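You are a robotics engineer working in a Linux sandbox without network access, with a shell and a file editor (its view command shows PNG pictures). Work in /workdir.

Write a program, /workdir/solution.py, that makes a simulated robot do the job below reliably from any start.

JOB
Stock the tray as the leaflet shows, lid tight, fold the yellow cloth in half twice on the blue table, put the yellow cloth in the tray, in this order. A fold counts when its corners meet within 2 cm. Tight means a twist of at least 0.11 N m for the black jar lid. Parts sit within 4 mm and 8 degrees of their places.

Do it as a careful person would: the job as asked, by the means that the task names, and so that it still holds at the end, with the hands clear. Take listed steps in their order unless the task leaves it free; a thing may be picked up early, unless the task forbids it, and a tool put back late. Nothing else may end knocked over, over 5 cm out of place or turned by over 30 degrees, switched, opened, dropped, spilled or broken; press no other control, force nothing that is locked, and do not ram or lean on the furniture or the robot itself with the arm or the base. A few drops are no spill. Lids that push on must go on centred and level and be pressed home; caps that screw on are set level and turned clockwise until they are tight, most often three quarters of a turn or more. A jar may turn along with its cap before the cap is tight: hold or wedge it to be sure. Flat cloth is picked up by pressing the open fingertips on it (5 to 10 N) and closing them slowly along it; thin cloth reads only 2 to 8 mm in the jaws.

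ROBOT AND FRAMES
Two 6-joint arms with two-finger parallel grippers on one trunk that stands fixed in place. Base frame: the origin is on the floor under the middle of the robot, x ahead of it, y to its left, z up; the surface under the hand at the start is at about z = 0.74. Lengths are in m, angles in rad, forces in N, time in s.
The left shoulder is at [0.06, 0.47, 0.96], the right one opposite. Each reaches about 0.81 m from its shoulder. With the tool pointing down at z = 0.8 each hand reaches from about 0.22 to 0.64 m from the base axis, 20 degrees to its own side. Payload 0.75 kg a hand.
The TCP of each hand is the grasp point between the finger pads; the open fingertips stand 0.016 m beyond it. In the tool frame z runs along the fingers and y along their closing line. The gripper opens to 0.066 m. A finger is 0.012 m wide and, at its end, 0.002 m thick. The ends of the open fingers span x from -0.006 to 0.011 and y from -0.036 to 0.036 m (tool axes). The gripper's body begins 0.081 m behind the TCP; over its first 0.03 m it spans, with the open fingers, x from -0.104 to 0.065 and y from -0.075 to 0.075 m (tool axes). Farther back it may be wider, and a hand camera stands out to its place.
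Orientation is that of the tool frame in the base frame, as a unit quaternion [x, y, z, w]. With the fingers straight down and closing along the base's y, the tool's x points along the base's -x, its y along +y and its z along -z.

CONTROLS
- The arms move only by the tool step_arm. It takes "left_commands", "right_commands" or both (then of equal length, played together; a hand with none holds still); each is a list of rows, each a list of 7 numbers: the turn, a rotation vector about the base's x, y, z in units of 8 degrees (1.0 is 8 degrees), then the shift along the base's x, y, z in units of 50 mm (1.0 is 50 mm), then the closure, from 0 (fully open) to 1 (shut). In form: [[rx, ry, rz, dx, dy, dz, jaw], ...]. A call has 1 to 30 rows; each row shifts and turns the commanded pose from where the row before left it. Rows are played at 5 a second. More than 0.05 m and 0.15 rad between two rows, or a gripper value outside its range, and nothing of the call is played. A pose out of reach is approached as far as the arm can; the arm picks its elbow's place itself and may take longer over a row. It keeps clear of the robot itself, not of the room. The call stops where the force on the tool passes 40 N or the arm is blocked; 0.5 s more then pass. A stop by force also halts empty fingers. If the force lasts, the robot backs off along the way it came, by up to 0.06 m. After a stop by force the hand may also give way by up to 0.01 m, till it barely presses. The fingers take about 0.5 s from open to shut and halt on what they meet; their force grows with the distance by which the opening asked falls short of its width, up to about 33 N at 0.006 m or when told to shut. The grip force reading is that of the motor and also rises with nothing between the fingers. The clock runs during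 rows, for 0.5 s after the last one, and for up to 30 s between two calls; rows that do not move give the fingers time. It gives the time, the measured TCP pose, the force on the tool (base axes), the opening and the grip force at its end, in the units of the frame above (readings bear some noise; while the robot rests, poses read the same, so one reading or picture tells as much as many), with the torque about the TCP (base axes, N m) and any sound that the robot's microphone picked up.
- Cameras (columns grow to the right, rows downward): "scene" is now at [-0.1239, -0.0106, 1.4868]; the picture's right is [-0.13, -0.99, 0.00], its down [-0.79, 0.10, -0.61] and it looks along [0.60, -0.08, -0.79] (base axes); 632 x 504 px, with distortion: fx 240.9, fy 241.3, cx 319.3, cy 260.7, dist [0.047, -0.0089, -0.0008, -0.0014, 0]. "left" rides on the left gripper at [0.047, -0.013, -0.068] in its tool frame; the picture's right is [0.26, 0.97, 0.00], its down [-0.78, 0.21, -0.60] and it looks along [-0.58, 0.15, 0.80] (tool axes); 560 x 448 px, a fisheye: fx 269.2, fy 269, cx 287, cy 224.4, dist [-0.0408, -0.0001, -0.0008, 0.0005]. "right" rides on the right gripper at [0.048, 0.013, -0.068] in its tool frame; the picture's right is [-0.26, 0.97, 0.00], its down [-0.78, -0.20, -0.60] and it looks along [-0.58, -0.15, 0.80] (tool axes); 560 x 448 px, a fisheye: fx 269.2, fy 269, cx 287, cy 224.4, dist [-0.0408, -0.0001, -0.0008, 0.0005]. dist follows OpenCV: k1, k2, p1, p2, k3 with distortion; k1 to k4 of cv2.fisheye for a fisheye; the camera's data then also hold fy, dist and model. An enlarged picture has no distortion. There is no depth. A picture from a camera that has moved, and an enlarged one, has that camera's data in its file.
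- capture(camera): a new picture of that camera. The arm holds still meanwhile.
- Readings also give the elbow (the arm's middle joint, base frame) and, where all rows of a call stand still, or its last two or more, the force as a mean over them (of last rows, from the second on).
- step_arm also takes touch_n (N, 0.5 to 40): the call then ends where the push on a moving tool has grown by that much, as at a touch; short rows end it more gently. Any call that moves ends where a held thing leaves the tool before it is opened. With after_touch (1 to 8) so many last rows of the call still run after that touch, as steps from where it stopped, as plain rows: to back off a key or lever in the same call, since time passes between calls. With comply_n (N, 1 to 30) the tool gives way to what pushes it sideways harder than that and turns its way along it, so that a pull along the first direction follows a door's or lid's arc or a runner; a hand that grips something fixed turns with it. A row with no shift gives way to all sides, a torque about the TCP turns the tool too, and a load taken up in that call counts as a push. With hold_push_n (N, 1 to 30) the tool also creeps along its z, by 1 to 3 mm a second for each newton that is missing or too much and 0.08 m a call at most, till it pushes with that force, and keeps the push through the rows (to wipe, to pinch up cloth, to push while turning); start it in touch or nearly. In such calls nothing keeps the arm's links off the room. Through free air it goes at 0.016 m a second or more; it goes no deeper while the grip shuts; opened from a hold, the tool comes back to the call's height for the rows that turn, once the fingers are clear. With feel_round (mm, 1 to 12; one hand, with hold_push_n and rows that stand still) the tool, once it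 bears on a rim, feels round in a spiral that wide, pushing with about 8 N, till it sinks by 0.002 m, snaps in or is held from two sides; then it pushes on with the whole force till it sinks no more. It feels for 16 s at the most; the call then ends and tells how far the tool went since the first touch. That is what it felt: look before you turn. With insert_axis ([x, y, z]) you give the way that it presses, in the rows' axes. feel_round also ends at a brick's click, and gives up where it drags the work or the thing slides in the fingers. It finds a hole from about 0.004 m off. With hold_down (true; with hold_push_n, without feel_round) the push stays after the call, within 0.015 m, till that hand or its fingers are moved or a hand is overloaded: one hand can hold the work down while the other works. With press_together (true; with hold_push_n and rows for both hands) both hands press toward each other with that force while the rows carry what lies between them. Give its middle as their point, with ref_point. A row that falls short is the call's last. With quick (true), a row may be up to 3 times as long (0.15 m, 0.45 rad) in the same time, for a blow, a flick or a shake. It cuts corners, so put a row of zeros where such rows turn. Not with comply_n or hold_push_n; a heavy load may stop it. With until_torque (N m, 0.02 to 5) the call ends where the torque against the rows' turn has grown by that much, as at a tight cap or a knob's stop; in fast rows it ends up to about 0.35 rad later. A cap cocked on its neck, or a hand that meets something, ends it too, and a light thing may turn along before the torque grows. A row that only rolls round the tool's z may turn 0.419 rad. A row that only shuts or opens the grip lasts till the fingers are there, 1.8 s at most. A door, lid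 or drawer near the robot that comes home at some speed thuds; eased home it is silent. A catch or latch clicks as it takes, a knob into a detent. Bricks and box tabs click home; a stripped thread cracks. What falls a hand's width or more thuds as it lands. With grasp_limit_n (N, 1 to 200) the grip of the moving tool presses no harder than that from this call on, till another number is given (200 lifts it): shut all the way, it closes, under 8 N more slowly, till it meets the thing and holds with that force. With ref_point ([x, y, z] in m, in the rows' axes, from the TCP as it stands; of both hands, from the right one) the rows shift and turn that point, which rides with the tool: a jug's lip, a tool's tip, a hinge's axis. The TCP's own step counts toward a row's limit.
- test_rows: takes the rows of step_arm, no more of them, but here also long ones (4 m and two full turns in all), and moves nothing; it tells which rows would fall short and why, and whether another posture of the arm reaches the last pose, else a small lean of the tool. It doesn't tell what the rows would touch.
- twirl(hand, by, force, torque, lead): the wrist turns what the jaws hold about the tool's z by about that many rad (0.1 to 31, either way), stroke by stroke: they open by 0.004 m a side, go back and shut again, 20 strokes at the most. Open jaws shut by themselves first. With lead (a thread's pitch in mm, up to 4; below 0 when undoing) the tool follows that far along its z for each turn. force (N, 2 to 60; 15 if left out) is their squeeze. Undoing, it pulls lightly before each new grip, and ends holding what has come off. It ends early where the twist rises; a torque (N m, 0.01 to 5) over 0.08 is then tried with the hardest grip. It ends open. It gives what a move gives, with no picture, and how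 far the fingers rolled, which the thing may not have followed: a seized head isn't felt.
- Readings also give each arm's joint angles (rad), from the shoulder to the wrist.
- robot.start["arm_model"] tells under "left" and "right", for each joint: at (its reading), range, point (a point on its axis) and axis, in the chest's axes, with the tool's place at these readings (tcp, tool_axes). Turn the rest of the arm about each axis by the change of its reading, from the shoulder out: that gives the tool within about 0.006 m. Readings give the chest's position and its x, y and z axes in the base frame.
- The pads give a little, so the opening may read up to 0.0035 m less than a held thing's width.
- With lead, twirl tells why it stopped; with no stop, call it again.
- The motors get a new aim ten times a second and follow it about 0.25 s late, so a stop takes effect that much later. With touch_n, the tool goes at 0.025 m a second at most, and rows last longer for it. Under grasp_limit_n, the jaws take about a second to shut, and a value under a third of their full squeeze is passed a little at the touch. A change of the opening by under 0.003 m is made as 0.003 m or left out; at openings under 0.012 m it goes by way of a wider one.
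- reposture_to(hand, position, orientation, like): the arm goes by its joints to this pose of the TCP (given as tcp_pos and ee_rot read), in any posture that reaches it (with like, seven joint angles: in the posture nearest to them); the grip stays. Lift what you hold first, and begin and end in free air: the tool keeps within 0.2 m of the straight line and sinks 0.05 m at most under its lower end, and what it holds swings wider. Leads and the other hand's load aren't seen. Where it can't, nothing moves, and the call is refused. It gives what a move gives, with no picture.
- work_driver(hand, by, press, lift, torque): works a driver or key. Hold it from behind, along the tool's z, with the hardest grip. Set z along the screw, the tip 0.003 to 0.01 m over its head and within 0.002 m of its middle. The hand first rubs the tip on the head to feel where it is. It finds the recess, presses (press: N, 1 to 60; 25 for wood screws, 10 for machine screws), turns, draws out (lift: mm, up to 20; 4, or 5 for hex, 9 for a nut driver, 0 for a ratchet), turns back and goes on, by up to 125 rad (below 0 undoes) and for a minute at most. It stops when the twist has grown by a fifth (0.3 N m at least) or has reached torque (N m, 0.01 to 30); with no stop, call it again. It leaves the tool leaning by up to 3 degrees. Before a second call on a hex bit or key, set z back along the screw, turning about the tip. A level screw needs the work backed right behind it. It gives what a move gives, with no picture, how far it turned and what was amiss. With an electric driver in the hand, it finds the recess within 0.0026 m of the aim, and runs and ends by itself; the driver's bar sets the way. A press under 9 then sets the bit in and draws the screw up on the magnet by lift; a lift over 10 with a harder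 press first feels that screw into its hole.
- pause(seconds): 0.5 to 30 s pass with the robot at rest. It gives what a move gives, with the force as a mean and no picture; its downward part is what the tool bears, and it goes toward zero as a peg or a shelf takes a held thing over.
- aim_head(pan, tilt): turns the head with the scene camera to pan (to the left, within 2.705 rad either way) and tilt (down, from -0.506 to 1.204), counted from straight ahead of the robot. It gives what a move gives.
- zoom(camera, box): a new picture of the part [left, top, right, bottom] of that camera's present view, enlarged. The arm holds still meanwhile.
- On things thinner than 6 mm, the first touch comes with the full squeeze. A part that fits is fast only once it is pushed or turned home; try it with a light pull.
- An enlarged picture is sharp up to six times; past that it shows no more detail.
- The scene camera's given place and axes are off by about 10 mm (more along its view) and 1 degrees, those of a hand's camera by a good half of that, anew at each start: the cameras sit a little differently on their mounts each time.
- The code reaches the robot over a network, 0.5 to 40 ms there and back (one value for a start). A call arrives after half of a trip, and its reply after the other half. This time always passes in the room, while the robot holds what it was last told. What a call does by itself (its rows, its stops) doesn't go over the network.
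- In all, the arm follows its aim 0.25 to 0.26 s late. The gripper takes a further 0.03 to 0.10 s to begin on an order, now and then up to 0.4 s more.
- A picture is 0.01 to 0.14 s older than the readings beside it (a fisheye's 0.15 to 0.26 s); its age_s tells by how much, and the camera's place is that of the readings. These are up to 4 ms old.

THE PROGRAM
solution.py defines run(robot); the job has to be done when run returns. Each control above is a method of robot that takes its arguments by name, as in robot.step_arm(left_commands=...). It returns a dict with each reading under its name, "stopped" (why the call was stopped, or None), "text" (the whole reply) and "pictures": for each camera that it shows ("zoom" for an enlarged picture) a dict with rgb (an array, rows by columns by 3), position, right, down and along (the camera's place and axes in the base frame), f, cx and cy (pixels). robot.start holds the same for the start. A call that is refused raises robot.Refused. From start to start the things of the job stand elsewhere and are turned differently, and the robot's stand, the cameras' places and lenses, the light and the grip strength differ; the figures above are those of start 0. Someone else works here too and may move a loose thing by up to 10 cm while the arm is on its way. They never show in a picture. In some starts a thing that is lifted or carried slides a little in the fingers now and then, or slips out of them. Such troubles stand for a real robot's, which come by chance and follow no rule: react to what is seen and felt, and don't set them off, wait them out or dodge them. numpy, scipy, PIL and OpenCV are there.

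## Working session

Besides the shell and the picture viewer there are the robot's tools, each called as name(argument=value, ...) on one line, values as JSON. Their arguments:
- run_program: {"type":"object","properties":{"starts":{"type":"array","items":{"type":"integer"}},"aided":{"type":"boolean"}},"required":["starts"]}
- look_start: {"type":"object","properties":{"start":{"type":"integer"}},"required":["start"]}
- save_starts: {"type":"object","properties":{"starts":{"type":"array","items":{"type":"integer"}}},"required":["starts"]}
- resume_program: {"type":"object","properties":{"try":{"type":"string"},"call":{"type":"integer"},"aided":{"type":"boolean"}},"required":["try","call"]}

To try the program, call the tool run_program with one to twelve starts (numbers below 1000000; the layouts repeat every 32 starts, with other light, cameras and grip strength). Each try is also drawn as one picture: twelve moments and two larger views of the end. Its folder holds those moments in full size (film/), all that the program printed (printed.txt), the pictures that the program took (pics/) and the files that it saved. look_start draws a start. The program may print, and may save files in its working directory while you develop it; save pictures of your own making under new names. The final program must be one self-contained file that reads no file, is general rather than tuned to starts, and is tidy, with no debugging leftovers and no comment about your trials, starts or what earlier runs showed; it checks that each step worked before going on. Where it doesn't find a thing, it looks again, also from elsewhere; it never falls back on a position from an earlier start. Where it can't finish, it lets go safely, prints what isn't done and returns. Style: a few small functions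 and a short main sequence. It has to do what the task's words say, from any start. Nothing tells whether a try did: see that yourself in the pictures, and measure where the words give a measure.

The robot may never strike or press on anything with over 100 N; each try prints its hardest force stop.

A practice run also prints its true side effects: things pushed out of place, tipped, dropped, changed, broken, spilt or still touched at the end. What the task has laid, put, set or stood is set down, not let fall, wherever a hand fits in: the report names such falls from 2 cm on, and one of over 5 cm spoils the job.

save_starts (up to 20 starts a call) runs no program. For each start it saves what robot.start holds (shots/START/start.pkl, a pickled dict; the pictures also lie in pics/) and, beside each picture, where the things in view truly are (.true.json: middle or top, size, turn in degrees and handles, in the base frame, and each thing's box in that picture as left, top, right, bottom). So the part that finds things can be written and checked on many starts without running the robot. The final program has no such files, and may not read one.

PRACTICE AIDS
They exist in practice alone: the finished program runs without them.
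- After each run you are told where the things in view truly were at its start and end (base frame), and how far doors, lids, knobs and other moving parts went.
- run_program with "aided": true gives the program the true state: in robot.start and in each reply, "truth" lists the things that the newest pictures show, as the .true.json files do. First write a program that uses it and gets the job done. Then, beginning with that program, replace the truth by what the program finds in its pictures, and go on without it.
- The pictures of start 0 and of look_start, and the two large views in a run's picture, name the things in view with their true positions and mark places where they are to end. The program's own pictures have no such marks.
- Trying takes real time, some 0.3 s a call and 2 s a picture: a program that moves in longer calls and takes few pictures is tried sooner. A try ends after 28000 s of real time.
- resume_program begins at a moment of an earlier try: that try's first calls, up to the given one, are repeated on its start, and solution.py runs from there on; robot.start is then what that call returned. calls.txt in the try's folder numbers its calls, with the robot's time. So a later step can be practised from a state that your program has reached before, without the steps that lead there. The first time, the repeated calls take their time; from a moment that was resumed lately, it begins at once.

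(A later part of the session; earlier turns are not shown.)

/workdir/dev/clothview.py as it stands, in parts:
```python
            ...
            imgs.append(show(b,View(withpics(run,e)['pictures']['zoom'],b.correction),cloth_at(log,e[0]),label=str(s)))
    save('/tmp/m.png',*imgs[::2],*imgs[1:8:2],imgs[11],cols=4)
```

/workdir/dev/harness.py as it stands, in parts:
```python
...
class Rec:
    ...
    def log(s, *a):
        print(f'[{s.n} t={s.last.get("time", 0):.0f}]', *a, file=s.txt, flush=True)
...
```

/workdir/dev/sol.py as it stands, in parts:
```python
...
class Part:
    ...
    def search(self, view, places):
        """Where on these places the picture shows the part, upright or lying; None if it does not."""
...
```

run_program(starts=[0,1,2,3,5,6,8,10], aided=true)

```text
start 0: the program ran to its end; ended at 333 s after 190 calls; force stops 0; side effects: trial jar on the floor; trial lid on the floor; trial spray on the floor; compress cloth is still touched; picture: runs/014_start0/film.png
truly, at the start (base frame, m): white tester jar middle [0.428, 0.024, 0.766], turned -115.0 degrees; tester spray middle [0.358, 0.119, 0.779], turned 15.0 degrees; orange roll-on middle [0.615, 0.052, 0.775], turned -66.0 degrees; massage stick middle [0.475, -0.083, 0.749], turned -88.0 degrees; black jar lid middle [0.501, 0.01, 0.747], turned -99.0 degrees; yellow cloth middle [0.541, 0.269, 0.758], its own corners [[0.503, 0.198, 0.741], [0.442, 0.336, 0.742], [0.588, 0.251, 0.767], [0.619, 0.146, 0.741]], 29% lying open; blue table top [0.546, 0.018, 0.74], turned 90.0 degrees; tray top [0.416, -0.282, 0.746], turned -90.0 degrees; wooden tray middle [0.45, -0.282, 0.755], turned -90.0 degrees; red coupling middle [0.516, 0.572, 0.748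], turned 90.0 degrees
truly, at the end (base frame, m): white tester jar middle [0.225, 0.562, 0.022], turned -161.0 degrees; orange roll-on middle [0.106, 0.139, 0.056], turned -108.0 degrees; massage stick middle [0.035, -0.183, 0.055], turned 83.0 degrees; yellow cloth middle [0.353, 0.2, 0.748], its own corners [[0.311, 0.113, 0.75], [0.392, 0.027, 0.741], [0.354, 0.131, 0.752], [0.365, 0.343, 0.764]], 44% lying open; blue table top [0.546, 0.018, 0.74], turned 90.0 degrees; tray top [0.416, -0.282, 0.746], turned -90.0 degrees; red coupling middle [0.516, 0.572, 0.748], turned 90.0 degrees; spray carton middle [0.346, -0.56, 0.756], turned -6.0 degrees; blue coupling middle [0.461, 0.672, 0.748], turned 90.0 degrees; yellow plug middle [0.624, 0.573, 0.746], turned 90.0 degrees; soap middle [0.461, -0.56, 0.75], turned -6.0 degrees; wooden tray middle [0.45, -0.282, 0.755], turned -90.0 degrees; balm tin middle [0.551, -0.565, 0.749], turned -90.0 degrees; gift box inner wall middle [0.446, -0.673, 0.741], turned to -0.0 degrees (shut 90.0, open 0.0); gift box right front ear middle [0.325, -0.726, 0.741], turned to -0.0 degrees (shut 90.0, open 0.0); gift box wall top middle [0.446, -0.7, 0.741], turned to -0.0 degrees (shut 90.0, open 0.0)
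truly, parts that move: gift box inner wall turns from 90 (shut) to 0 (open) degrees: -0 at the start, -0 to -0 on the way, -0 at the end; gift box right front ear turns from 90 (shut) to 0 (open) degrees: -0 at the start, -0 to -0 on the way, -0 at the end; gift box wall top turns from 90 (shut) to 0 (open) degrees: -0 at the start, -0 to -0 on the way, -0 at the end; gift box front wall turns from 90 (shut) to 0 (open) degrees: -0 at the start, -0 to -0 on the way, -0 at the end
a hand cannot get at the cloth

start 1: the program ran to its end; ended at 309 s after 183 calls; force stops 0; side effects: trial jar on the floor; trial lid on the floor; trial stick on the floor; trial spray on the floor; trial roller broken; picture: runs/014_start1/film.png
truly, at the start (base frame, m): white tester jar middle [0.428, 0.22, 0.766], turned 163.0 degrees; tester spray middle [0.39, 0.119, 0.779], turned -48.0 degrees; orange roll-on middle [0.472, 0.031, 0.775], turned -25.0 degrees; massage stick middle [0.454, -0.083, 0.749], turned -62.0 degrees; black jar lid middle [0.347, 0.009, 0.747], turned 91.0 degrees; yellow cloth middle [0.548, 0.353, 0.757], its own corners [[0.504, 0.285, 0.741], [0.478, 0.408, 0.769], [0.589, 0.332, 0.768], [0.615, 0.229, 0.742]], 28% lying open; blue table top [0.546, 0.018, 0.74], turned 90.0 degrees; tray top [0.416, -0.282, 0.746], turned -90.0 degrees; wooden tray middle [0.45, -0.282, 0.755], turned -90.0 degrees
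truly, at the end (base frame, m): orange roll-on middle [-8.449, 3.442, -59.965], turned -25.0 degrees; massage stick middle [0.178, -0.283, 0.01], turned 15.0 degrees; black jar lid middle [0.194, 0.187, 0.022], turned -44.0 degrees; yellow cloth middle [0.351, 0.209, 0.752], its own corners [[0.403, 0.125, 0.753], [0.357, 0.399, 0.752], [0.353, 0.182, 0.741], [0.402, 0.065, 0.741]], 40% lying open; blue table top [0.546, 0.018, 0.74], turned 90.0 degrees; tray top [0.416, -0.282, 0.746], turned -90.0 degrees; blue coupling middle [0.461, 0.672, 0.748], turned 90.0 degrees; yellow plug middle [0.624, 0.573, 0.746], turned 90.0 degrees; spray carton middle [0.346, -0.56, 0.756], turned -6.0 degrees
truly, parts that move: gift box inner wall turns from 90 (shut) to 0 (open) degrees: -0 at the start, -0 to -0 on the way, -0 at the end; gift box right front ear turns from 90 (shut) to 0 (open) degrees: -0 at the start, -0 to -0 on the way, -0 at the end; gift box wall top turns from 90 (shut) to 0 (open) degrees: -0 at the start, -0 to -0 on the way, -0 at the end; gift box front wall turns from 90 (shut) to 0 (open) degrees: -0 at the start, -0 to -0 on the way, -0 at the end
the cloth could not be spread out

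start 2: the program ran to its end; ended at 281 s after 176 calls; force stops 0; side effects: trial jar on the floor; trial lid on the floor; trial spray on the floor; trial roller broken; compress cloth is still touched; picture: runs/014_start2/film.png
truly, at the start (base frame, m): white tester jar middle [0.544, 0.084, 0.766], turned 114.0 degrees; tester spray middle [0.508, 0.185, 0.779], turned 75.0 degrees; orange roll-on middle [0.28, 0.043, 0.775], turned -27.0 degrees; massage stick middle [0.412, -0.047, 0.749], turned -74.0 degrees; black jar lid middle [0.459, 0.07, 0.747], turned -119.0 degrees; yellow cloth middle [0.57, 0.298, 0.758], its own corners [[0.517, 0.238, 0.741], [0.494, 0.38, 0.742], [0.631, 0.268, 0.755], [0.627, 0.163, 0.741]], 28% lying open; blue table top [0.546, 0.018, 0.74], turned 90.0 degrees; tray top [0.416, -0.282, 0.746], turned -90.0 degrees; wooden tray middle [0.45, -0.282, 0.755], turned -90.0 degrees; tray leaflet middle [0.746, -0.186, 0.873], turned -91.0 degrees
truly, at the end (base frame, m): white tester jar middle [0.126, 0.239, 0.022], turned 169.0 degrees; orange roll-on middle [-8.454, 3.447, -59.965], turned -18.0 degrees; massage stick middle [0.126, -0.124, 0.055], turned -49.0 degrees; yellow cloth middle [0.371, 0.225, 0.75], its own corners [[0.36, 0.164, 0.746], [0.401, 0.069, 0.747], [0.35, 0.156, 0.744], [0.363, 0.367, 0.76]], 40% lying open; blue table top [0.546, 0.018, 0.74], turned 90.0 degrees; tray top [0.416, -0.282, 0.746], turned -90.0 degrees; red coupling middle [0.516, 0.572, 0.748], turned 90.0 degrees; blue coupling middle [0.461, 0.672, 0.748], turned 90.0 degrees; yellow plug middle [0.624, 0.573, 0.746], turned 90.0 degrees; spray carton middle [0.346, -0.56, 0.756], turned -6.0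 degrees; soap middle [0.461, -0.56, 0.75], turned -6.0 degrees; wooden tray middle [0.45, -0.282, 0.755], turned -90.0 degrees; gift box inner wall middle [0.446, -0.673, 0.741], turned to -0.0 degrees (shut 90.0, open 0.0); balm tin middle [0.551, -0.565, 0.749], turned -90.0 degrees; gift box right front ear middle [0.325, -0.726, 0.741], turned to -0.0 degrees (shut 90.0, open 0.0); gift box wall top middle [0.446, -0.7, 0.741], turned to -0.0 degrees (shut 90.0, open 0.0)
truly, parts that move: gift box inner wall turns from 90 (shut) to 0 (open) degrees: -0 at the start, -0 to -0 on the way, -0 at the end; gift box right front ear turns from 90 (shut) to 0 (open) degrees: -0 at the start, -0 to -0 on the way, -0 at the end; gift box wall top turns from 90 (shut) to 0 (open) degrees: -0 at the start, -0 to -0 on the way, -0 at the end; gift box front wall turns from 90 (shut) to 0 (open) degrees: -0 at the start, -0 to -0 on the way, -0 at the end
a hand cannot get at the cloth

start 3: the program ran to its end; ended at 152 s after 97 calls; force stops 0; side effects: trial jar on the floor; trial lid on the floor; trial stick on the floor; trial spray on the floor; trial roller broken; compress cloth is still touched; picture: runs/014_start3/film.png
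truly, at the start (base frame, m): white tester jar middle [0.498, 0.133, 0.766], turned 73.0 degrees; tester spray middle [0.442, 0.022, 0.779], turned -59.0 degrees; orange roll-on middle [0.492, -0.109, 0.775], turned 145.0 degrees; massage stick middle [0.376, -0.092, 0.749], turned -107.0 degrees; black jar lid middle [0.315, 0.026, 0.747], turned -125.0 degrees; yellow cloth middle [0.529, 0.352, 0.758], its own corners [[0.484, 0.29, 0.741], [0.429, 0.433, 0.753], [0.563, 0.338, 0.778], [0.616, 0.258, 0.743]], 29% lying open; blue table top [0.546, 0.018, 0.74], turned 90.0 degrees; tray top [0.416, -0.282, 0.746], turned -90.0 degrees; wooden tray middle [0.45, -0.282, 0.755], turned -90.0 degrees; tray leaflet middle [0.739, -0.124, 0.873], turned -89.0 degrees
truly, at the end (base frame, m): orange roll-on middle [-8.458, 3.455, -59.966], turned 124.0 degrees; black jar lid middle [0.229, 0.145, 0.023], turned -160.0 degrees; yellow cloth middle [0.35, 0.254, 0.75], its own corners [[0.269, 0.172, 0.749], [0.383, 0.092, 0.741], [0.341, 0.153, 0.753], [0.348, 0.365, 0.766]], 37% lying open; blue table top [0.546, 0.018, 0.74], turned 90.0 degrees; tray top [0.416, -0.282, 0.746], turned -90.0 degrees; red coupling middle [0.516, 0.572, 0.748], turned 90.0 degrees; spray carton middle [0.346, -0.56, 0.756], turned -6.0 degrees; blue coupling middle [0.461, 0.672, 0.748], turned 90.0 degrees; yellow plug middle [0.624, 0.573, 0.746], turned 90.0 degrees; soap middle [0.461, -0.56, 0.75], turned -6.0 degrees; wooden tray middle [0.45, -0.282, 0.755], turned -90.0 degrees; gift box inner wall middle [0.446, -0.673, 0.741], turned to -0.0 degrees (shut 90.0, open 0.0); balm tin middle [0.551, -0.565, 0.749], turned -90.0 degrees; gift box right front ear middle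 [0.325, -0.726, 0.741], turned to -0.0 degrees (shut 90.0, open 0.0); gift box wall top middle [0.446, -0.7, 0.741], turned to -0.0 degrees (shut 90.0, open 0.0); gift box front wall middle [0.446, -0.728, 0.741], turned to -0.0 degrees (shut 90.0, open 0.0)
truly, parts that move: gift box inner wall turns from 90 (shut) to 0 (open) degrees: -0 at the start, -0 to -0 on the way, -0 at the end; gift box right front ear turns from 90 (shut) to 0 (open) degrees: -0 at the start, -0 to -0 on the way, -0 at the end; gift box wall top turns from 90 (shut) to 0 (open) degrees: -0 at the start, -0 to -0 on the way, -0 at the end; gift box front wall turns from 90 (shut) to 0 (open) degrees: -0 at the start, -0 to -0 on the way, -0 at the end
a hand cannot get at the cloth

start 5: the program ran to its end; ended at 151 s after 95 calls; force stops 0; side effects: trial jar on the floor; trial lid on the floor; trial stick on the floor; trial spray on the floor; trial roller broken; compress cloth is still touched; picture: runs/014_start5/film.png
truly, at the start (base frame, m): white tester jar middle [0.507, 0.015, 0.766], turned 103.0 degrees; tester spray middle [0.508, 0.206, 0.779], turned -122.0 degrees; orange roll-on middle [0.418, -0.022, 0.775], turned 173.0 degrees; massage stick middle [0.405, 0.033, 0.749], turned -100.0 degrees; black jar lid middle [0.341, 0.144, 0.747], turned -74.0 degrees; yellow cloth middle [0.585, 0.425, 0.758], its own corners [[0.574, 0.35, 0.741], [0.493, 0.452, 0.766], [0.609, 0.419, 0.78], [0.707, 0.349, 0.742]], 26% lying open; blue table top [0.546, 0.118, 0.74], turned 90.0 degrees; tray top [0.416, -0.182, 0.746], turned -90.0 degrees; wooden tray middle [0.45, -0.182, 0.755], turned -90.0 degrees; red coupling middle [0.516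, 0.672, 0.748], turned 90.0 degrees
truly, at the end (base frame, m): orange roll-on middle [-8.447, 3.555, -59.965], turned 172.0 degrees; yellow cloth middle [0.355, 0.319, 0.75], its own corners [[0.328, 0.384, 0.741], [0.369, 0.155, 0.767], [0.387, 0.221, 0.741], [0.37, 0.472, 0.765]], 41% lying open; blue table top [0.546, 0.118, 0.74], turned 90.0 degrees; tray top [0.416, -0.182, 0.746], turned -90.0 degrees; red coupling middle [0.516, 0.672, 0.748], turned 90.0 degrees; spray carton middle [0.346, -0.46, 0.756], turned -6.0 degrees; blue coupling middle [0.461, 0.772, 0.748], turned 90.0 degrees; yellow plug middle [0.624, 0.673, 0.746], turned 90.0 degrees; soap middle [0.461, -0.46, 0.75], turned -6.0 degrees; gift box right front ear middle [0.325, -0.626, 0.741], turned to -0.0 degrees (shut 90.0, open 0.0); gift box inner wall middle [0.446, -0.573, 0.741], turned to -0.0 degrees (shut 90.0, open 0.0); gift box wall top middle [0.446, -0.6, 0.741], turned to -0.0 degrees (shut 90.0, open 0.0); gift box front wall middle [0.446, -0.628, 0.741], turned to -0.0 degrees (shut 90.0, open 0.0); balm tin middle [0.551, -0.465, 0.749], turned -90.0 degrees; gift box right side middle [0.325, -0.723, 0.741], turned to 0.0 degrees (shut 90.0, open 0.0); gift box middle [0.446, -0.723, 0.741], turned -180.0 degrees
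truly, parts that move: gift box right front ear turns from 90 (shut) to 0 (open) degrees: -0 at the start, -0 to -0 on the way, -0 at the end; gift box inner wall turns from 90 (shut) to 0 (open) degrees: -0 at the start, -0 to -0 on the way, -0 at the end; gift box wall top turns from 90 (shut) to 0 (open) degrees: -0 at the start, -0 to -0 on the way, -0 at the end; gift box front wall turns from 90 (shut) to 0 (open) degrees: -0 at the start, -0 to -0 on the way, -0 at the end; gift box right side turns from 90 (shut) to 0 (open) degrees: 0 at the start, 0 to 0 on the way, 0 at the end
a hand cannot get at the cloth

start 6: the program ran to its end; ended at 331 s after 193 calls; force stops 0; side effects: trial jar on the floor; trial lid on the floor; trial stick on the floor; trial spray on the floor; trial roller broken; picture: runs/014_start6/film.png
truly, at the start (base frame, m): white tester jar middle [0.568, -0.085, 0.766], turned 90.0 degrees; tester spray middle [0.434, 0.092, 0.779], turned -26.0 degrees; orange roll-on middle [0.378, 0.063, 0.775], turned 120.0 degrees; massage stick middle [0.479, -0.067, 0.749], turned -75.0 degrees; black jar lid middle [0.475, 0.018, 0.747], turned -103.0 degrees; yellow cloth middle [0.518, 0.277, 0.756], its own corners [[0.502, 0.188, 0.743], [0.412, 0.301, 0.765], [0.566, 0.277, 0.767], [0.656, 0.215, 0.742]], 31% lying open; blue table top [0.546, 0.018, 0.74], turned 90.0 degrees; tray top [0.416, -0.282, 0.746], turned -90.0 degrees; wooden tray middle [0.45, -0.282, 0.755], turned -90.0 degrees
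truly, at the end (base frame, m): orange roll-on middle [-8.451, 3.447, -59.965], turned 121.0 degrees; massage stick middle [0.191, -0.199, 0.01], turned 73.0 degrees; black jar lid middle [0.22, 0.52, 0.007], turned -178.0 degrees; yellow cloth middle [0.363, 0.202, 0.75], its own corners [[0.417, -0.001, 0.741], [0.235, 0.186, 0.742], [0.365, 0.419, 0.742], [0.327, 0.217, 0.741]], 42% lying open; blue table top [0.546, 0.018, 0.74], turned 90.0 degrees; tray top [0.416, -0.282, 0.746], turned -90.0 degrees; blue coupling middle [0.461, 0.672, 0.748], turned 90.0 degrees; yellow plug middle [0.624, 0.573, 0.746], turned 90.0 degrees; spray carton middle [0.346, -0.56, 0.756], turned -6.0 degrees
truly, parts that move: gift box inner wall turns from 90 (shut) to 0 (open) degrees: -0 at the start, -0 to -0 on the way, -0 at the end; gift box right front ear turns from 90 (shut) to 0 (open) degrees: -0 at the start, -0 to -0 on the way, -0 at the end; gift box wall top turns from 90 (shut) to 0 (open) degrees: -0 at the start, -0 to -0 on the way, -0 at the end; gift box front wall turns from 90 (shut) to 0 (open) degrees: -0 at the start, -0 to -0 on the way, -0 at the end
the cloth could not be spread out

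start 8: the program ran to its end; ended at 131 s after 95 calls; force stops 0; side effects: trial jar on the floor; trial lid on the floor; trial stick on the floor; trial spray on the floor; trial roller on the floor; compress cloth is still touched; picture: runs/014_start8/film.png
truly, at the start (base frame, m): white tester jar middle [0.502, 0.214, 0.766], turned 130.0 degrees; tester spray middle [0.611, 0.081, 0.779], turned 102.0 degrees; orange roll-on middle [0.343, 0.042, 0.775], turned -9.0 degrees; massage stick middle [0.431, 0.026, 0.749], turned -119.0 degrees; black jar lid middle [0.538, 0.003, 0.747], turned -108.0 degrees; yellow cloth middle [0.587, 0.379, 0.758], its own corners [[0.549, 0.308, 0.741], [0.5, 0.455, 0.741], [0.642, 0.381, 0.771], [0.644, 0.257, 0.741]], 30% lying open; blue table top [0.596, 0.068, 0.74], turned 90.0 degrees; tray top [0.466, -0.232, 0.746], turned -90.0 degrees; wooden tray middle [0.5, -0.232, 0.755], turned -90.0 degrees
truly, at the end (base frame, m): white tester jar middle [0.251, 0.145, 0.026], turned 132.0 degrees; tester spray middle [0.193, 0.141, 0.015], turned 57.0 degrees; orange roll-on middle [0.549, 0.192, 0.01], turned -83.0 degrees; massage stick middle [0.264, 0.111, 0.01], turned -78.0 degrees; yellow cloth middle [0.401, 0.254, 0.753], its own corners [[0.365, 0.256, 0.741], [0.415, 0.42, 0.767], [0.442, 0.225, 0.741], [0.453, 0.053, 0.741]], 37% lying open; blue table top [0.596, 0.068, 0.74], turned 90.0 degrees; tray top [0.466, -0.232, 0.746], turned -90.0 degrees; red coupling middle [0.566, 0.622, 0.748], turned 90.0 degrees; spray carton middle [0.396, -0.51, 0.756], turned -6.0 degrees; blue coupling middle [0.511, 0.722, 0.748], turned 90.0 degrees; yellow plug middle [0.674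, 0.623, 0.746], turned 90.0 degrees; soap middle [0.511, -0.51, 0.75], turned -6.0 degrees; gift box right front ear middle [0.376, -0.676, 0.741], turned to -0.0 degrees (shut 90.0, open 0.0); gift box inner wall middle [0.496, -0.623, 0.741], turned to -0.0 degrees (shut 90.0, open 0.0); gift box wall top middle [0.496, -0.65, 0.741], turned to -0.0 degrees (shut 90.0, open 0.0); gift box front wall middle [0.496, -0.677, 0.741], turned to -0.0 degrees (shut 90.0, open 0.0)
truly, parts that move: gift box right front ear turns from 90 (shut) to 0 (open) degrees: -0 at the start, -0 to -0 on the way, -0 at the end; gift box inner wall turns from 90 (shut) to 0 (open) degrees: -0 at the start, -0 to -0 on the way, -0 at the end; gift box wall top turns from 90 (shut) to 0 (open) degrees: -0 at the start, -0 to -0 on the way, -0 at the end; gift box front wall turns from 90 (shut) to 0 (open) degrees: -0 at the start, -0 to -0 on the way, -0 at the end
a hand cannot get at the cloth

start 10: the program ran to its end; ended at 223 s after 138 calls; force stops 0; side effects: trial jar on the floor; trial lid on the floor; trial stick on the floor; trial spray on the floor; trial roller broken; picture: runs/014_start10/film.png
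truly, at the start (base frame, m): white tester jar middle [0.53, 0.08, 0.766], turned -144.0 degrees; tester spray middle [0.336, 0.063, 0.779], turned -10.0 degrees; orange roll-on middle [0.479, 0.159, 0.775], turned -95.0 degrees; massage stick middle [0.374, -0.119, 0.749], turned -88.0 degrees; black jar lid middle [0.42, 0.078, 0.747], turned 63.0 degrees; yellow cloth middle [0.557, 0.35, 0.758], its own corners [[0.497, 0.296, 0.741], [0.508, 0.428, 0.767], [0.593, 0.324, 0.776], [0.591, 0.228, 0.742]], 26% lying open; blue table top [0.546, 0.018, 0.74], turned 90.0 degrees; tray top [0.416, -0.282, 0.746], turned -90.0 degrees; wooden tray middle [0.45, -0.282, 0.755], turned -90.0 degrees; tray leaflet middle [0.73, -0.184, 0.873], turned -89.0 degrees
truly, at the end (base frame, m): white tester jar middle [0.204, 0.536, 0.022], turned -137.0 degrees; orange roll-on middle [-8.449, 3.451, -59.965], turned -95.0 degrees; massage stick middle [0.574, -0.153, 0.01], turned -90.0 degrees; black jar lid middle [0.528, 0.373, 0.007], turned 139.0 degrees; yellow cloth middle [0.438, 0.038, 0.744], its own corners [[0.32, 0.217, 0.741], [0.267, -0.095, 0.741], [0.578, -0.12, 0.747], [0.573, 0.146, 0.742]], 88% lying open; blue table top [0.546, 0.018, 0.74], turned 90.0 degrees; tray top [0.416, -0.282, 0.746], turned -90.0 degrees; spray carton middle [0.346, -0.56, 0.756], turned -6.0 degrees; soap middle [0.461, -0.56, 0.75], turned -6.0 degrees; wooden tray middle [0.45, -0.282, 0.755], turned -90.0 degrees; red coupling middle [0.516, 0.572, 0.748], turned 90.0 degrees; gift box inner wall middle [0.446, -0.673, 0.741], turned to -0.0 degrees (shut 90.0, open 0.0); balm tin middle [0.551, -0.565, 0.749], turned -90.0 degrees; blue coupling middle [0.461,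 0.672, 0.748], turned 90.0 degrees; gift box right front ear middle [0.325, -0.726, 0.741], turned to -0.0 degrees (shut 90.0, open 0.0); gift box wall top middle [0.446, -0.7, 0.741], turned to -0.0 degrees (shut 90.0, open 0.0)
truly, parts that move: gift box inner wall turns from 90 (shut) to 0 (open) degrees: -0 at the start, -0 to -0 on the way, -0 at the end; gift box right front ear turns from 90 (shut) to 0 (open) degrees: -0 at the start, -0 to -0 on the way, -0 at the end; gift box wall top turns from 90 (shut) to 0 (open) degrees: -0 at the start, -0 to -0 on the way, -0 at the end; gift box front wall turns from 90 (shut) to 0 (open) degrees: -0 at the start, -0 to -0 on the way, -0 at the end
```

```bash
cd /workdir && for s in 0 1 2 3 5 6 8 10; do echo == $s; grep -E "\] (tip|pinch|desk)" runs/014_start$s/log.txt | sed 's/np.float64//g; s/array//g; s/truth.*//' | cut -c1-200; done; cat > dev/snaps.py <<'E'
import sys,glob,cv2,numpy as np
# snaps.py run cols scale starts...
run,cols,scale=sys.argv[1],int(sys.argv[2]),float(sys.argv[3]); imgs=[]
for s in sys.argv[4:]:
    s,_,rng=s.partition(':'); fs=sorted(glob.glob(f'/workdir/runs/{run}_start{s}*/*_snap.png'.replace(f'{s}*',s)))
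    if rng: a,b=rng.split('-'); fs=fs[int(a):int(b)]
    for f in fs:
        i=cv2.imread(f); i=cv2.resize(i,None,fx=scale,fy=scale,interpolation=cv2.INTER_AREA); cv2.putText(i,s,(4,i.shape[0]-6),0,0.7,(0,255,255),2); imgs.append(i)
h=max(i.shape[0] for i in imgs); w=max(i.shape[1] for i in imgs); out=np.zeros((h*-(-len(imgs)//cols),w*cols,3),np.uint8)
for k,i in enumerate(imgs): out[k//cols*h:k//cols*h+i.shape[0],k%cols*w:k%cols*w+i.shape[1]]=i
cv2.imwrite('/tmp/m.png',out); print(out.shape,len(imgs))
E
python3 dev/snaps.py 014 4 0.75 10 0
```

```text
== 0
[45 t=54] desk [0.245 0.    0.74 ] 0.0
[80 t=125] tip [0.5028 0.1868 0.742 ] 85 0.6 [(([1., 0., 0.]), 99, (0.9))]
[88 t=139] pinch left [0.504  0.1868 0.742 ] -108 [ 0. -0. -1.] width 0.0036 tips [0.506  0.1983 0.7531] 
[94 t=151] tips [((0.293), 99, (0.9)), ((0.206), 85, (3.0)), ((0.067), 131, (4.8)), ((0.101), 142, (5.4)), ((0.021), 162, (7.5)), ((0.053), 177, (10.5)), ((0.078), 6, (20.7))]
[98 t=159] tip [0.3653 0.1044 0.742 ] 99 0.9 [(([-2., -3.,  0.]), 96, (0.6))]
[106 t=175] pinch right [0.3633 0.101  0.742 ] -76 [ 0.42  0.2  -0.88] width 0.0023 tips [0.3586 0.1051 0.745 ] 
[119 t=200] tip [ 0.2612 -0.0412  0.742 ] 91 0.1 [(([1., 0., 0.]), 91, (0.1))]
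[127 t=211] pinch left [ 0.2619 -0.041   0.742 ] -158 [ 0. -0. -1.] width 0.002 tips [ 0.2686 -0.0311  0.7475] 
[133 t=223] tips [((0.362), 101, (1.1)), ((0.314), 102, (1.2)), ((0.287), 117, (2.7)), ((0.306), 147, (5.7)), ((0.021), 168, (8.3)), ((0.056), 2, (68.0))]
[137 t=230] tip [0.3631 0.0287 0.742 ] 101 1.1 []
[142 t=236] tips [((0.334), 100, (1.0)), ((0.288), 104, (1.4)), ((0.259), 118, (2.8)), ((0.275), 147, (6.1)), ((0.022), 174, (8.5)), ((0.028), 169, (9.1)), ((0.032), 177, (19.6)), ((0.052), 2, (99.4))
[146 t=243] tip [0.4782 0.1023 0.742 ] 104 1.4 [(([-3.,  1.,  0.]), 110, (2.0))]
[154 t=262] pinch right [0.4754 0.1036 0.742 ] -19 [ 0.3   0.5  -0.81] width 0.0023 tips [0.4628 0.102  0.7463] 
[167 t=288] tip [0.2681 0.0828 0.742 ] 90 0.0 [(([2., 0., 0.]), 90, (0.0))]
[174 t=302] pinch left [0.2698 0.0829 0.742 ] 157 [-0. -0. -1.] width 0.0029 tips [0.2789 0.0795 0.7548] 
[180 t=316] tips [((0.042), 83, (0.7)), ((0.296), 87, (0.8)), ((0.304), 101, (1.1)), ((0.022), 108, (2.0))]
[184 t=322] tip [0.2501 0.1178 0.742 ] 87 0.8 []
[189 t=331] tips [((0.284), 104, (1.4)), ((0.264), 84, (1.5)), ((0.018), 142, (5.6)), ((0.039), 35, (10.1))]
== 1
[44 t=50] desk [0.245 0.    0.74 ] 0.0
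[80 t=116] tip [0.505 0.271 0.742] 82 1.3 [(([-1., -6.,  0.]), 90, (0.0))]
[88 t=135] pinch left [0.5041 0.2649 0.742 ] -106 [ 0. -0. -1.] width 0.0035 tips [0.4997 0.2755 0.7512] 
[94 t=148] tips [((0.295), 97, (0.7)), ((0.092), 89, (1.0)), ((0.081), 71, (2.8)), ((0.015), 122, (3.7)), ((0.028), 126, (4.1)), ((0.21), 63, (5.7))]
[98 t=155] tip [0.3745 0.096  0.742 ] 97 0.7 [(([ 2., -3.,  0.]), 96, (0.7))]
[106 t=164] pinch right [0.3766 0.0935 0.742 ] -79 [ 0.43  0.19 -0.88] width 0.0023 tips [0.3729 0.0992 0.7445] 
[119 t=190] tip [ 0.2609 -0.0331  0.742 ] 90 0.0 [(([ 2., -1.,  0.]), 91, (0.1))]
[126 t=204] pinch left [ 0.2625 -0.0344  0.742 ] -159 [ 0. -0. -1.] width 0.002 tips [ 0.2673 -0.0273  0.7485] 
[132 t=216] tips [((0.044), 92, (0.2)), ((0.387), 90, (0.6)), ((0.31), 110, (2.0)), ((0.03), 102, (2.7)), ((0.325), 126, (3.6)), ((0.103), 139, (4.9))]
[136 t=223] tip [0.363 0.004 0.742] 90 0.6 []
[141 t=229] tips [((0.052), 92, (0.2)), ((0.362), 90, (0.3)), ((0.283), 108, (1.8)), ((0.026), 118, (3.0)), ((0.297), 126, (3.6)), ((0.027), 142, (5.6))]
[145 t=237] tip [0.2667 0.0945 0.742 ] 108 1.8 [(([-6.,  2.,  0.]), 113, (2.3))]
[153 t=248] pinch right [0.2609 0.0968 0.742 ] -140 [-0.22  0.26 -0.94] width 0.0023 tips [0.268  0.0963 0.7461] 
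[166 t=275] tip [0.2842 0.0664 0.742 ] 105 1.5 [(([ 1., -3.,  0.]), 115, (2.5))]
[174 t=291] pinch left [0.2848 0.0638 0.742 ] 167 [-0. -0. -1.] width 0.0023 tips [0.291  0.067  0.7531] 
[180 t=304] tips [((0.333), 88, (0.2)), ((0.049), 103, (1.3)), ((0.29), 113, (2.3)), ((0.15), 131, (4.1)), ((0.286), 142, (5.3)), ((0.288), 146, (5.6))]
== 2
[44 t=49] desk [ 0.2477 -0.0019  0.74  ] -0.4373626708984375
[80 t=119] tip [0.5157 0.228  0.742 ] 94 0.4 [(([-1., -3.,  0.]), 94, (0.4))]
[88 t=134] pinch left [0.5149 0.2252 0.742 ] -112 [ 0. -0. -1.] width 0.0027 tips [0.5137 0.2346 0.7508] 
[94 t=146] tips [((0.162), 89, (0.1)), ((0.309), 92, (0.4)), ((0.059), 66, (2.9)), ((0.079), 146, (5.9)), ((0.076), 151, (6.3)), ((0.039), 176, (18.8))]
[98 t=153] tip [0.3493 0.0853 0.742 ] 92 0.4 [(([ 1., -2.,  0.]), 93, (0.3))]
[106 t=168] pinch right [0.3502 0.0833 0.742 ] -83 [ 0.47  0.06 -0.88] width 0.002 tips [0.3463 0.0894 0.7446] 
[119 t=193] tip [ 0.321 -0.011  0.742] 90 0.9 [(([-6., -6.,  0.]), 109, (2.1))]
[127 t=204] pinch left [ 0.3149 -0.0171  0.742 ] 170 [-0. -0. -1.] width 0.0023 tips [ 0.3235 -0.0147  0.7513] 
[133 t=218] tips [((0.382), 94, (0.4)), ((0.039), 91, (0.4)), ((0.29), 118, (2.8))]
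[137 t=225] tip [0.4172 0.0171 0.742 ] 94 0.4 []
[142 t=231] tips [((0.354), 93, (0.4)), ((0.263), 119, (2.9)), ((0.029), 129, (3.9)), ((0.032), 131, (5.1)), ((0.096), 136, (5.1)), ((0.084), 13, (23.9))]
[146 t=238] tip [0.4171 0.0168 0.742 ] 93 0.4 []
[151 t=244] tips [((0.324), 92, (0.3)), ((0.099), 72, (1.8)), ((0.049), 76, (2.4)), ((0.236), 119, (2.9)), ((0.082), 62, (3.6))]
[161 t=258] tip [0.4171 0.0166 0.742 ] 91 0.3 [(([-3., -1.,  0.]), 91, (0.1))]
[169 t=268] pinch left [0.4137 0.0154 0.742 ] -76 [ 0.  0. -1.] width 0.0023 tips [0.4092 0.0294 0.7534] 
[175 t=280] tips [((0.053), 99, (1.0)), ((0.295), 104, (1.4)), ((0.038), 113, (3.5)), ((0.323), 144, (5.7)), ((0.318), 159, (7.3))]
== 3
[45 t=52] desk [0.25 0.   0.74] 0.0
[83 t=129] tip [0.6224 0.2619 0.742 ] 89 0.1 [(([-2., -2.,  0.]), 86, (0.4))]
[90 t=139] pinch left [0.6203 0.2601 0.742 ] -84 [ 0.17  0.02 -0.98] width 0.0029 tips [0.6159 0.273  0.7493] 
[96 t=151] tips [((0.303), 91, (0.1)), ((0.23), 86, (0.4)), ((0.282), 114, (2.4)), ((0.233), 51, (3.9)), ((0.197), 134, (4.4)), ((0.029), 133, (5.2)), ((0.027), 144, (6.1)), ((0.048), 18, (16.1))]
== 5
[45 t=56] desk [0.25 0.   0.74] 0.0
[81 t=128] tip [0.7107 0.356  0.742 ] 86 0.5 [(([-4., -5.,  0.]), 87, (0.3))]
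[88 t=138] pinch left [0.7067 0.3506 0.742 ] -46 [ 0.4   0.25 -0.88] width 0.0023 tips [0.6904 0.3611 0.7439] 
[94 t=150] tips [((0.338), 85, (1.0)), ((0.292), 107, (1.7)), ((0.354), 110, (2.0)), ((0.038), 113, (3.2)), ((0.029), 159, (7.4))]
== 6
[45 t=51] desk [0.25 0.   0.74] 0.0
[83 t=125] tip [0.6337 0.3564 0.742 ] 76 1.5 []
[86 t=128] tip [0.4211 0.3012 0.742 ] 110 2.5 [(([-7.,  0.,  0.]), 116, (2.8))]
[94 t=137] pinch left [0.414  0.3015 0.742 ] -173 [ 0. -0. -1.] width 0.0025 tips [0.4229 0.3034 0.758 ] 
[100 t=151] tips [((0.229), 98, (0.8)), ((0.25), 109, (2.0)), ((0.305), 103, (2.0)), ((0.06), 115, (2.5)), ((0.046), 75, (2.7)), ((0.066), 127, (3.7))]
[104 t=158] tip [0.2747 0.1618 0.742 ] 109 2.0 [(([-2.,  1.,  0.]), 112, (2.2))]
[112 t=174] pinch right [0.2727 0.1627 0.742 ] -163 [-0.04  0.47 -0.88] width 0.0024 tips [0.2799 0.1611 0.7444] 
[125 t=204] tip [0.3371 0.127  0.742 ] 95 0.8 [(([-1., -2.,  0.]), 89, (0.1))]
[133 t=221] pinch left [0.3362 0.1249 0.742 ] 153 [-0. -0. -1.] width 0.0018 tips [0.3432 0.122  0.7553] 
[139 t=235] tips [((0.42), 94, (0.5)), ((0.033), 78, (1.6)), ((0.353), 124, (3.4)), ((0.122), 134, (4.4)), ((0.338), 137, (4.7)), ((0.024), 143, (5.3))]
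[143 t=244] tip [ 0.381  -0.0218  0.742 ] 94 0.5 []
[149 t=255] tips [((0.39), 94, (0.5)), ((0.324), 124, (3.4)), ((0.31), 137, (4.7)), ((0.036), 32, (11.2))]
[153 t=263] tip [ 0.3808 -0.0219  0.742 ] 94 0.5 []
[158 t=272] tips [((0.36), 94, (0.6)), ((0.047), 104, (2.8)), ((0.295), 124, (3.4)), ((0.282), 136, (4.6)), ((0.053), 57, (5.2))]
[162 t=280] tip [ 0.3808 -0.0219  0.742 ] 94 0.6 []
[167 t=288] tips [((0.329), 94, (0.6)), ((0.049), 103, (1.9)), ((0.265), 124, (3.4)), ((0.102), 132, (4.2)), ((0.252), 136, (4.6))]
[177 t=302] tip [ 0.3808 -0.0219  0.742 ] 94 0.6 [(([-1., -2.,  0.]), 93, (0.3))]
[184 t=315] pinch left [ 0.3796 -0.0239  0.742 ] -86 [ 0.  0. -1.] width 0.0018 tips [ 0.3763 -0.0094  0.7548] 
[190 t=326] tips [((0.046), 81, (0.9)), ((0.029), 150, (6.5)), ((0.027), 157, (6.9)), ((0.025), 162, (7.2)), ((0.397), 26, (13.4))]
== 8
[44 t=47] desk [0.29 0.   0.74] 0.0
[80 t=109] tip [0.489 0.457 0.742] 88 0.5 [(([ 4., -2.,  0.]), 91, (0.1))]
[88 t=118] pinch left [0.4928 0.4551 0.742 ] 137 [ 0.  0. -1.] width 0.0022 tips [0.4999 0.4468 0.756 ] 
[94 t=130] tips [((0.398), 87, (0.3)), ((0.039), 81, (1.0)), ((0.362), 116, (2.6)), ((0.029), 119, (4.1))]
== 10
[45 t=53] desk [0.25 0.   0.74] 0.0
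[82 t=120] tip [0.5981 0.2292 0.742 ] 94 0.4 [(([-2., -1.,  0.]), 91, (0.1))]
[90 t=135] pinch left [0.5963 0.2285 0.742 ] -101 [ 0.17 -0.03 -0.98] width 0.0024 tips [0.5901 0.2419 0.7472] 
[96 t=147] tips [((0.093), 93, (0.3)), ((0.399), 94, (0.6)), ((0.069), 108, (2.6)), ((0.049), 145, (6.1))]
[100 t=154] tip [0.4695 0.0107 0.742 ] 94 0.6 [(([ 0., -1.,  0.]), 92, (0.2))]
[108 t=170] pinch right [0.3986 0.0462 0.742 ] -117 [ 0.47 -0.03 -0.88] width 0.0021 tips [0.4015 0.0516 0.7473] 
[116 t=184] tips [((0.25), 92, (0.2)), ((0.344), 111, (2.1)), ((0.035), 27, (6.9))]
[120 t=191] tip [0.3029 0.0837 0.742 ] 92 0.2 [(([ 1., -2.,  0.]), 91, (0.1))]
[128 t=200] pinch right [0.3034 0.0817 0.742 ] 169 [ 0.03  0.17 -0.98] width 0.0018 tips [0.3082 0.0743 0.7437] 
(1512, 1896, 3) 16
```

View /tmp/m.png

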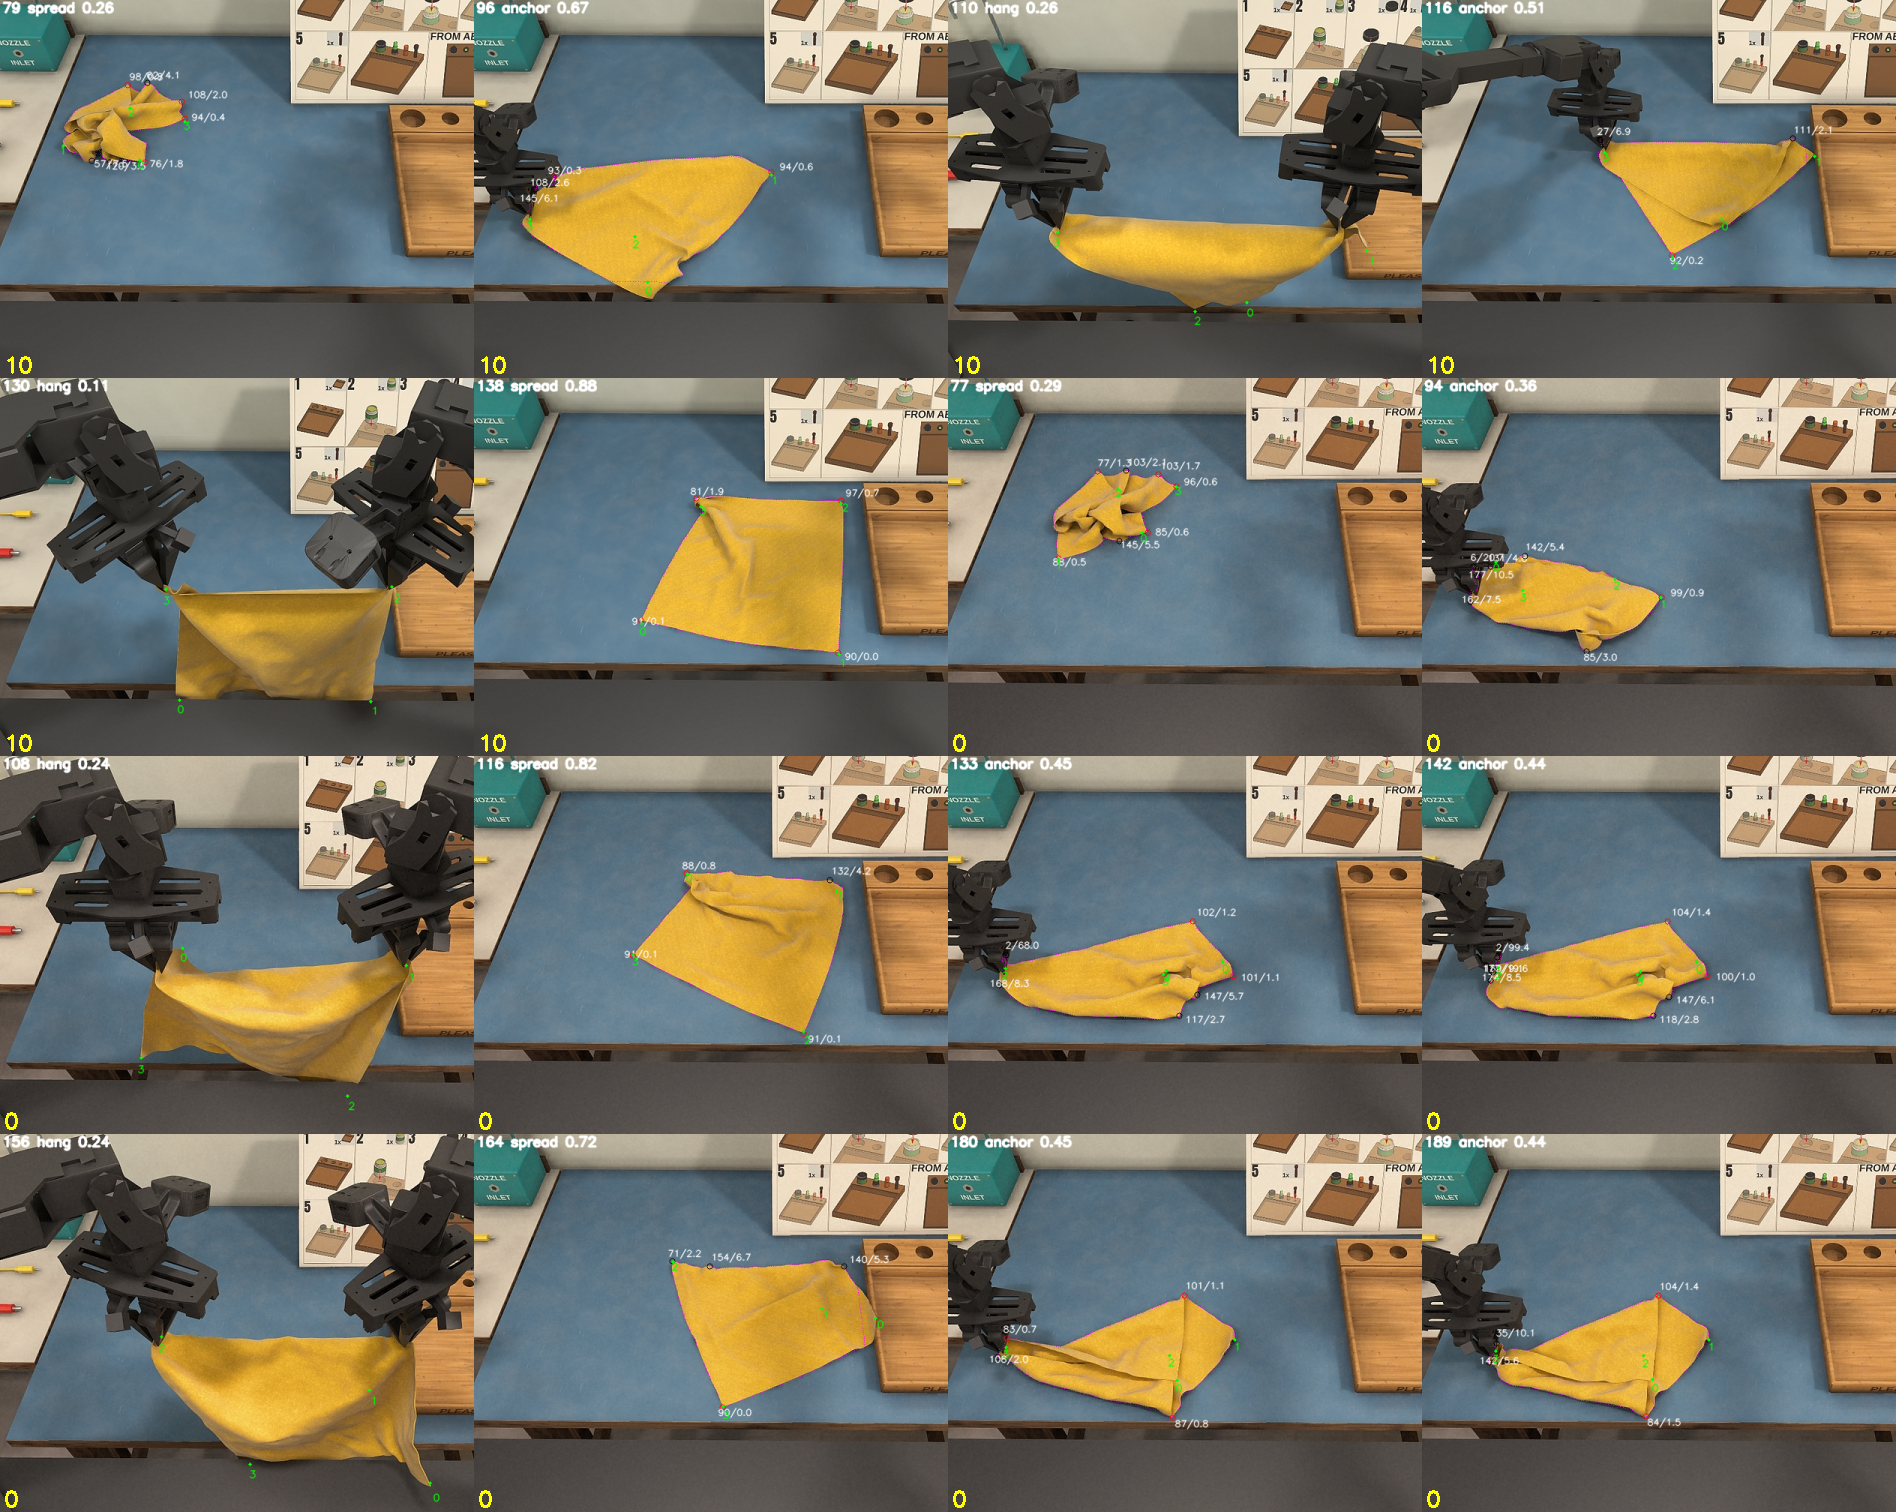

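```bash
cd /workdir && python3 - <<'E'
import re,glob,numpy as np,ast
for f in sorted(glob.glob('runs/014_start*/log.txt')):
    for l in open(f):
        m=re.search(r'snap (\w+) \((\[\[.*?\]\]), ([\d.]+)\).* ([\d.]+|None)$',l.strip())
        if m and (float(m[3])>0.6):
            c=np.array(ast.literal_eval(m[2])); print(f[5:16],m[1],m[3],m[4],np.round(np.linalg.norm(c-np.roll(c,1,0),axis=1),3))
E
grep -h "pinch" runs/014_start{10,2}/log.txt | sed 's/.*tips//' | cut -c1-170; python3 dev/snaps.py 014 5 0.6 1 6:0-4 2:0-5
```

```text
014_start0/ spread 0.82 0.928 [0.203 0.289 0.296 0.317]
014_start0/ spread 0.72 0.811 [0.283 0.105 0.29  0.307]
014_start1/ spread 0.81 0.912 [0.204 0.288 0.305 0.317]
014_start1/ spread 0.67 0.747 [0.111 0.261 0.301 0.258]
014_start10 anchor 0.67 0.794 [0.22  0.279 0.254 0.167]
014_start10 spread 0.88 1.002 [0.263 0.316 0.312 0.266]
014_start6/ spread 0.62 0.714 [0.312 0.281 0.283 0.104]
 [0.5901 0.2419 0.7472] truth ([[0.497, 0.296, 0.741], [0.508, 0.428, 0.767], [0.595, 0.324, 0.777], [0.576, 0.243, 0.749]], 0.28)
 [0.4015 0.0516 0.7473] truth ([[0.242, 0.184, 0.737], [0.44, -0.006, 0.741], [0.336, 0.221, 0.741], [0.36, 0.364, 0.771]], 0.65)
 [0.3082 0.0743 0.7437] truth ([[0.342, 0.008, 0.742], [0.48, -0.157, 0.749], [0.302, 0.072, 0.745], [0.477, 0.202, 0.757]], 0.49)
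 [0.5137 0.2346 0.7508] truth ([[0.512, 0.231, 0.741], [0.494, 0.381, 0.742], [0.63, 0.268, 0.753], [0.619, 0.159, 0.741]], 0.29)
 [0.3463 0.0894 0.7446] truth ([[0.434, 0.336, 0.743], [0.31, 0.124, 0.742], [0.344, 0.088, 0.745], [0.47, 0.259, 0.741]], 0.36)
 [ 0.3235 -0.0147  0.7513] truth ([[0.551, 0.128, 0.743], [0.324, -0.012, 0.773], [0.524, -0.132, 0.742], [0.598, 0.109, 0.741]], 0.43)
 [0.4092 0.0294 0.7534] truth ([[0.391, 0.129, 0.741], [0.378, 0.409, 0.754], [0.347, 0.224, 0.744], [0.394, 0.027, 0.754]], 0.53)
(1208, 1895, 3) 18
```

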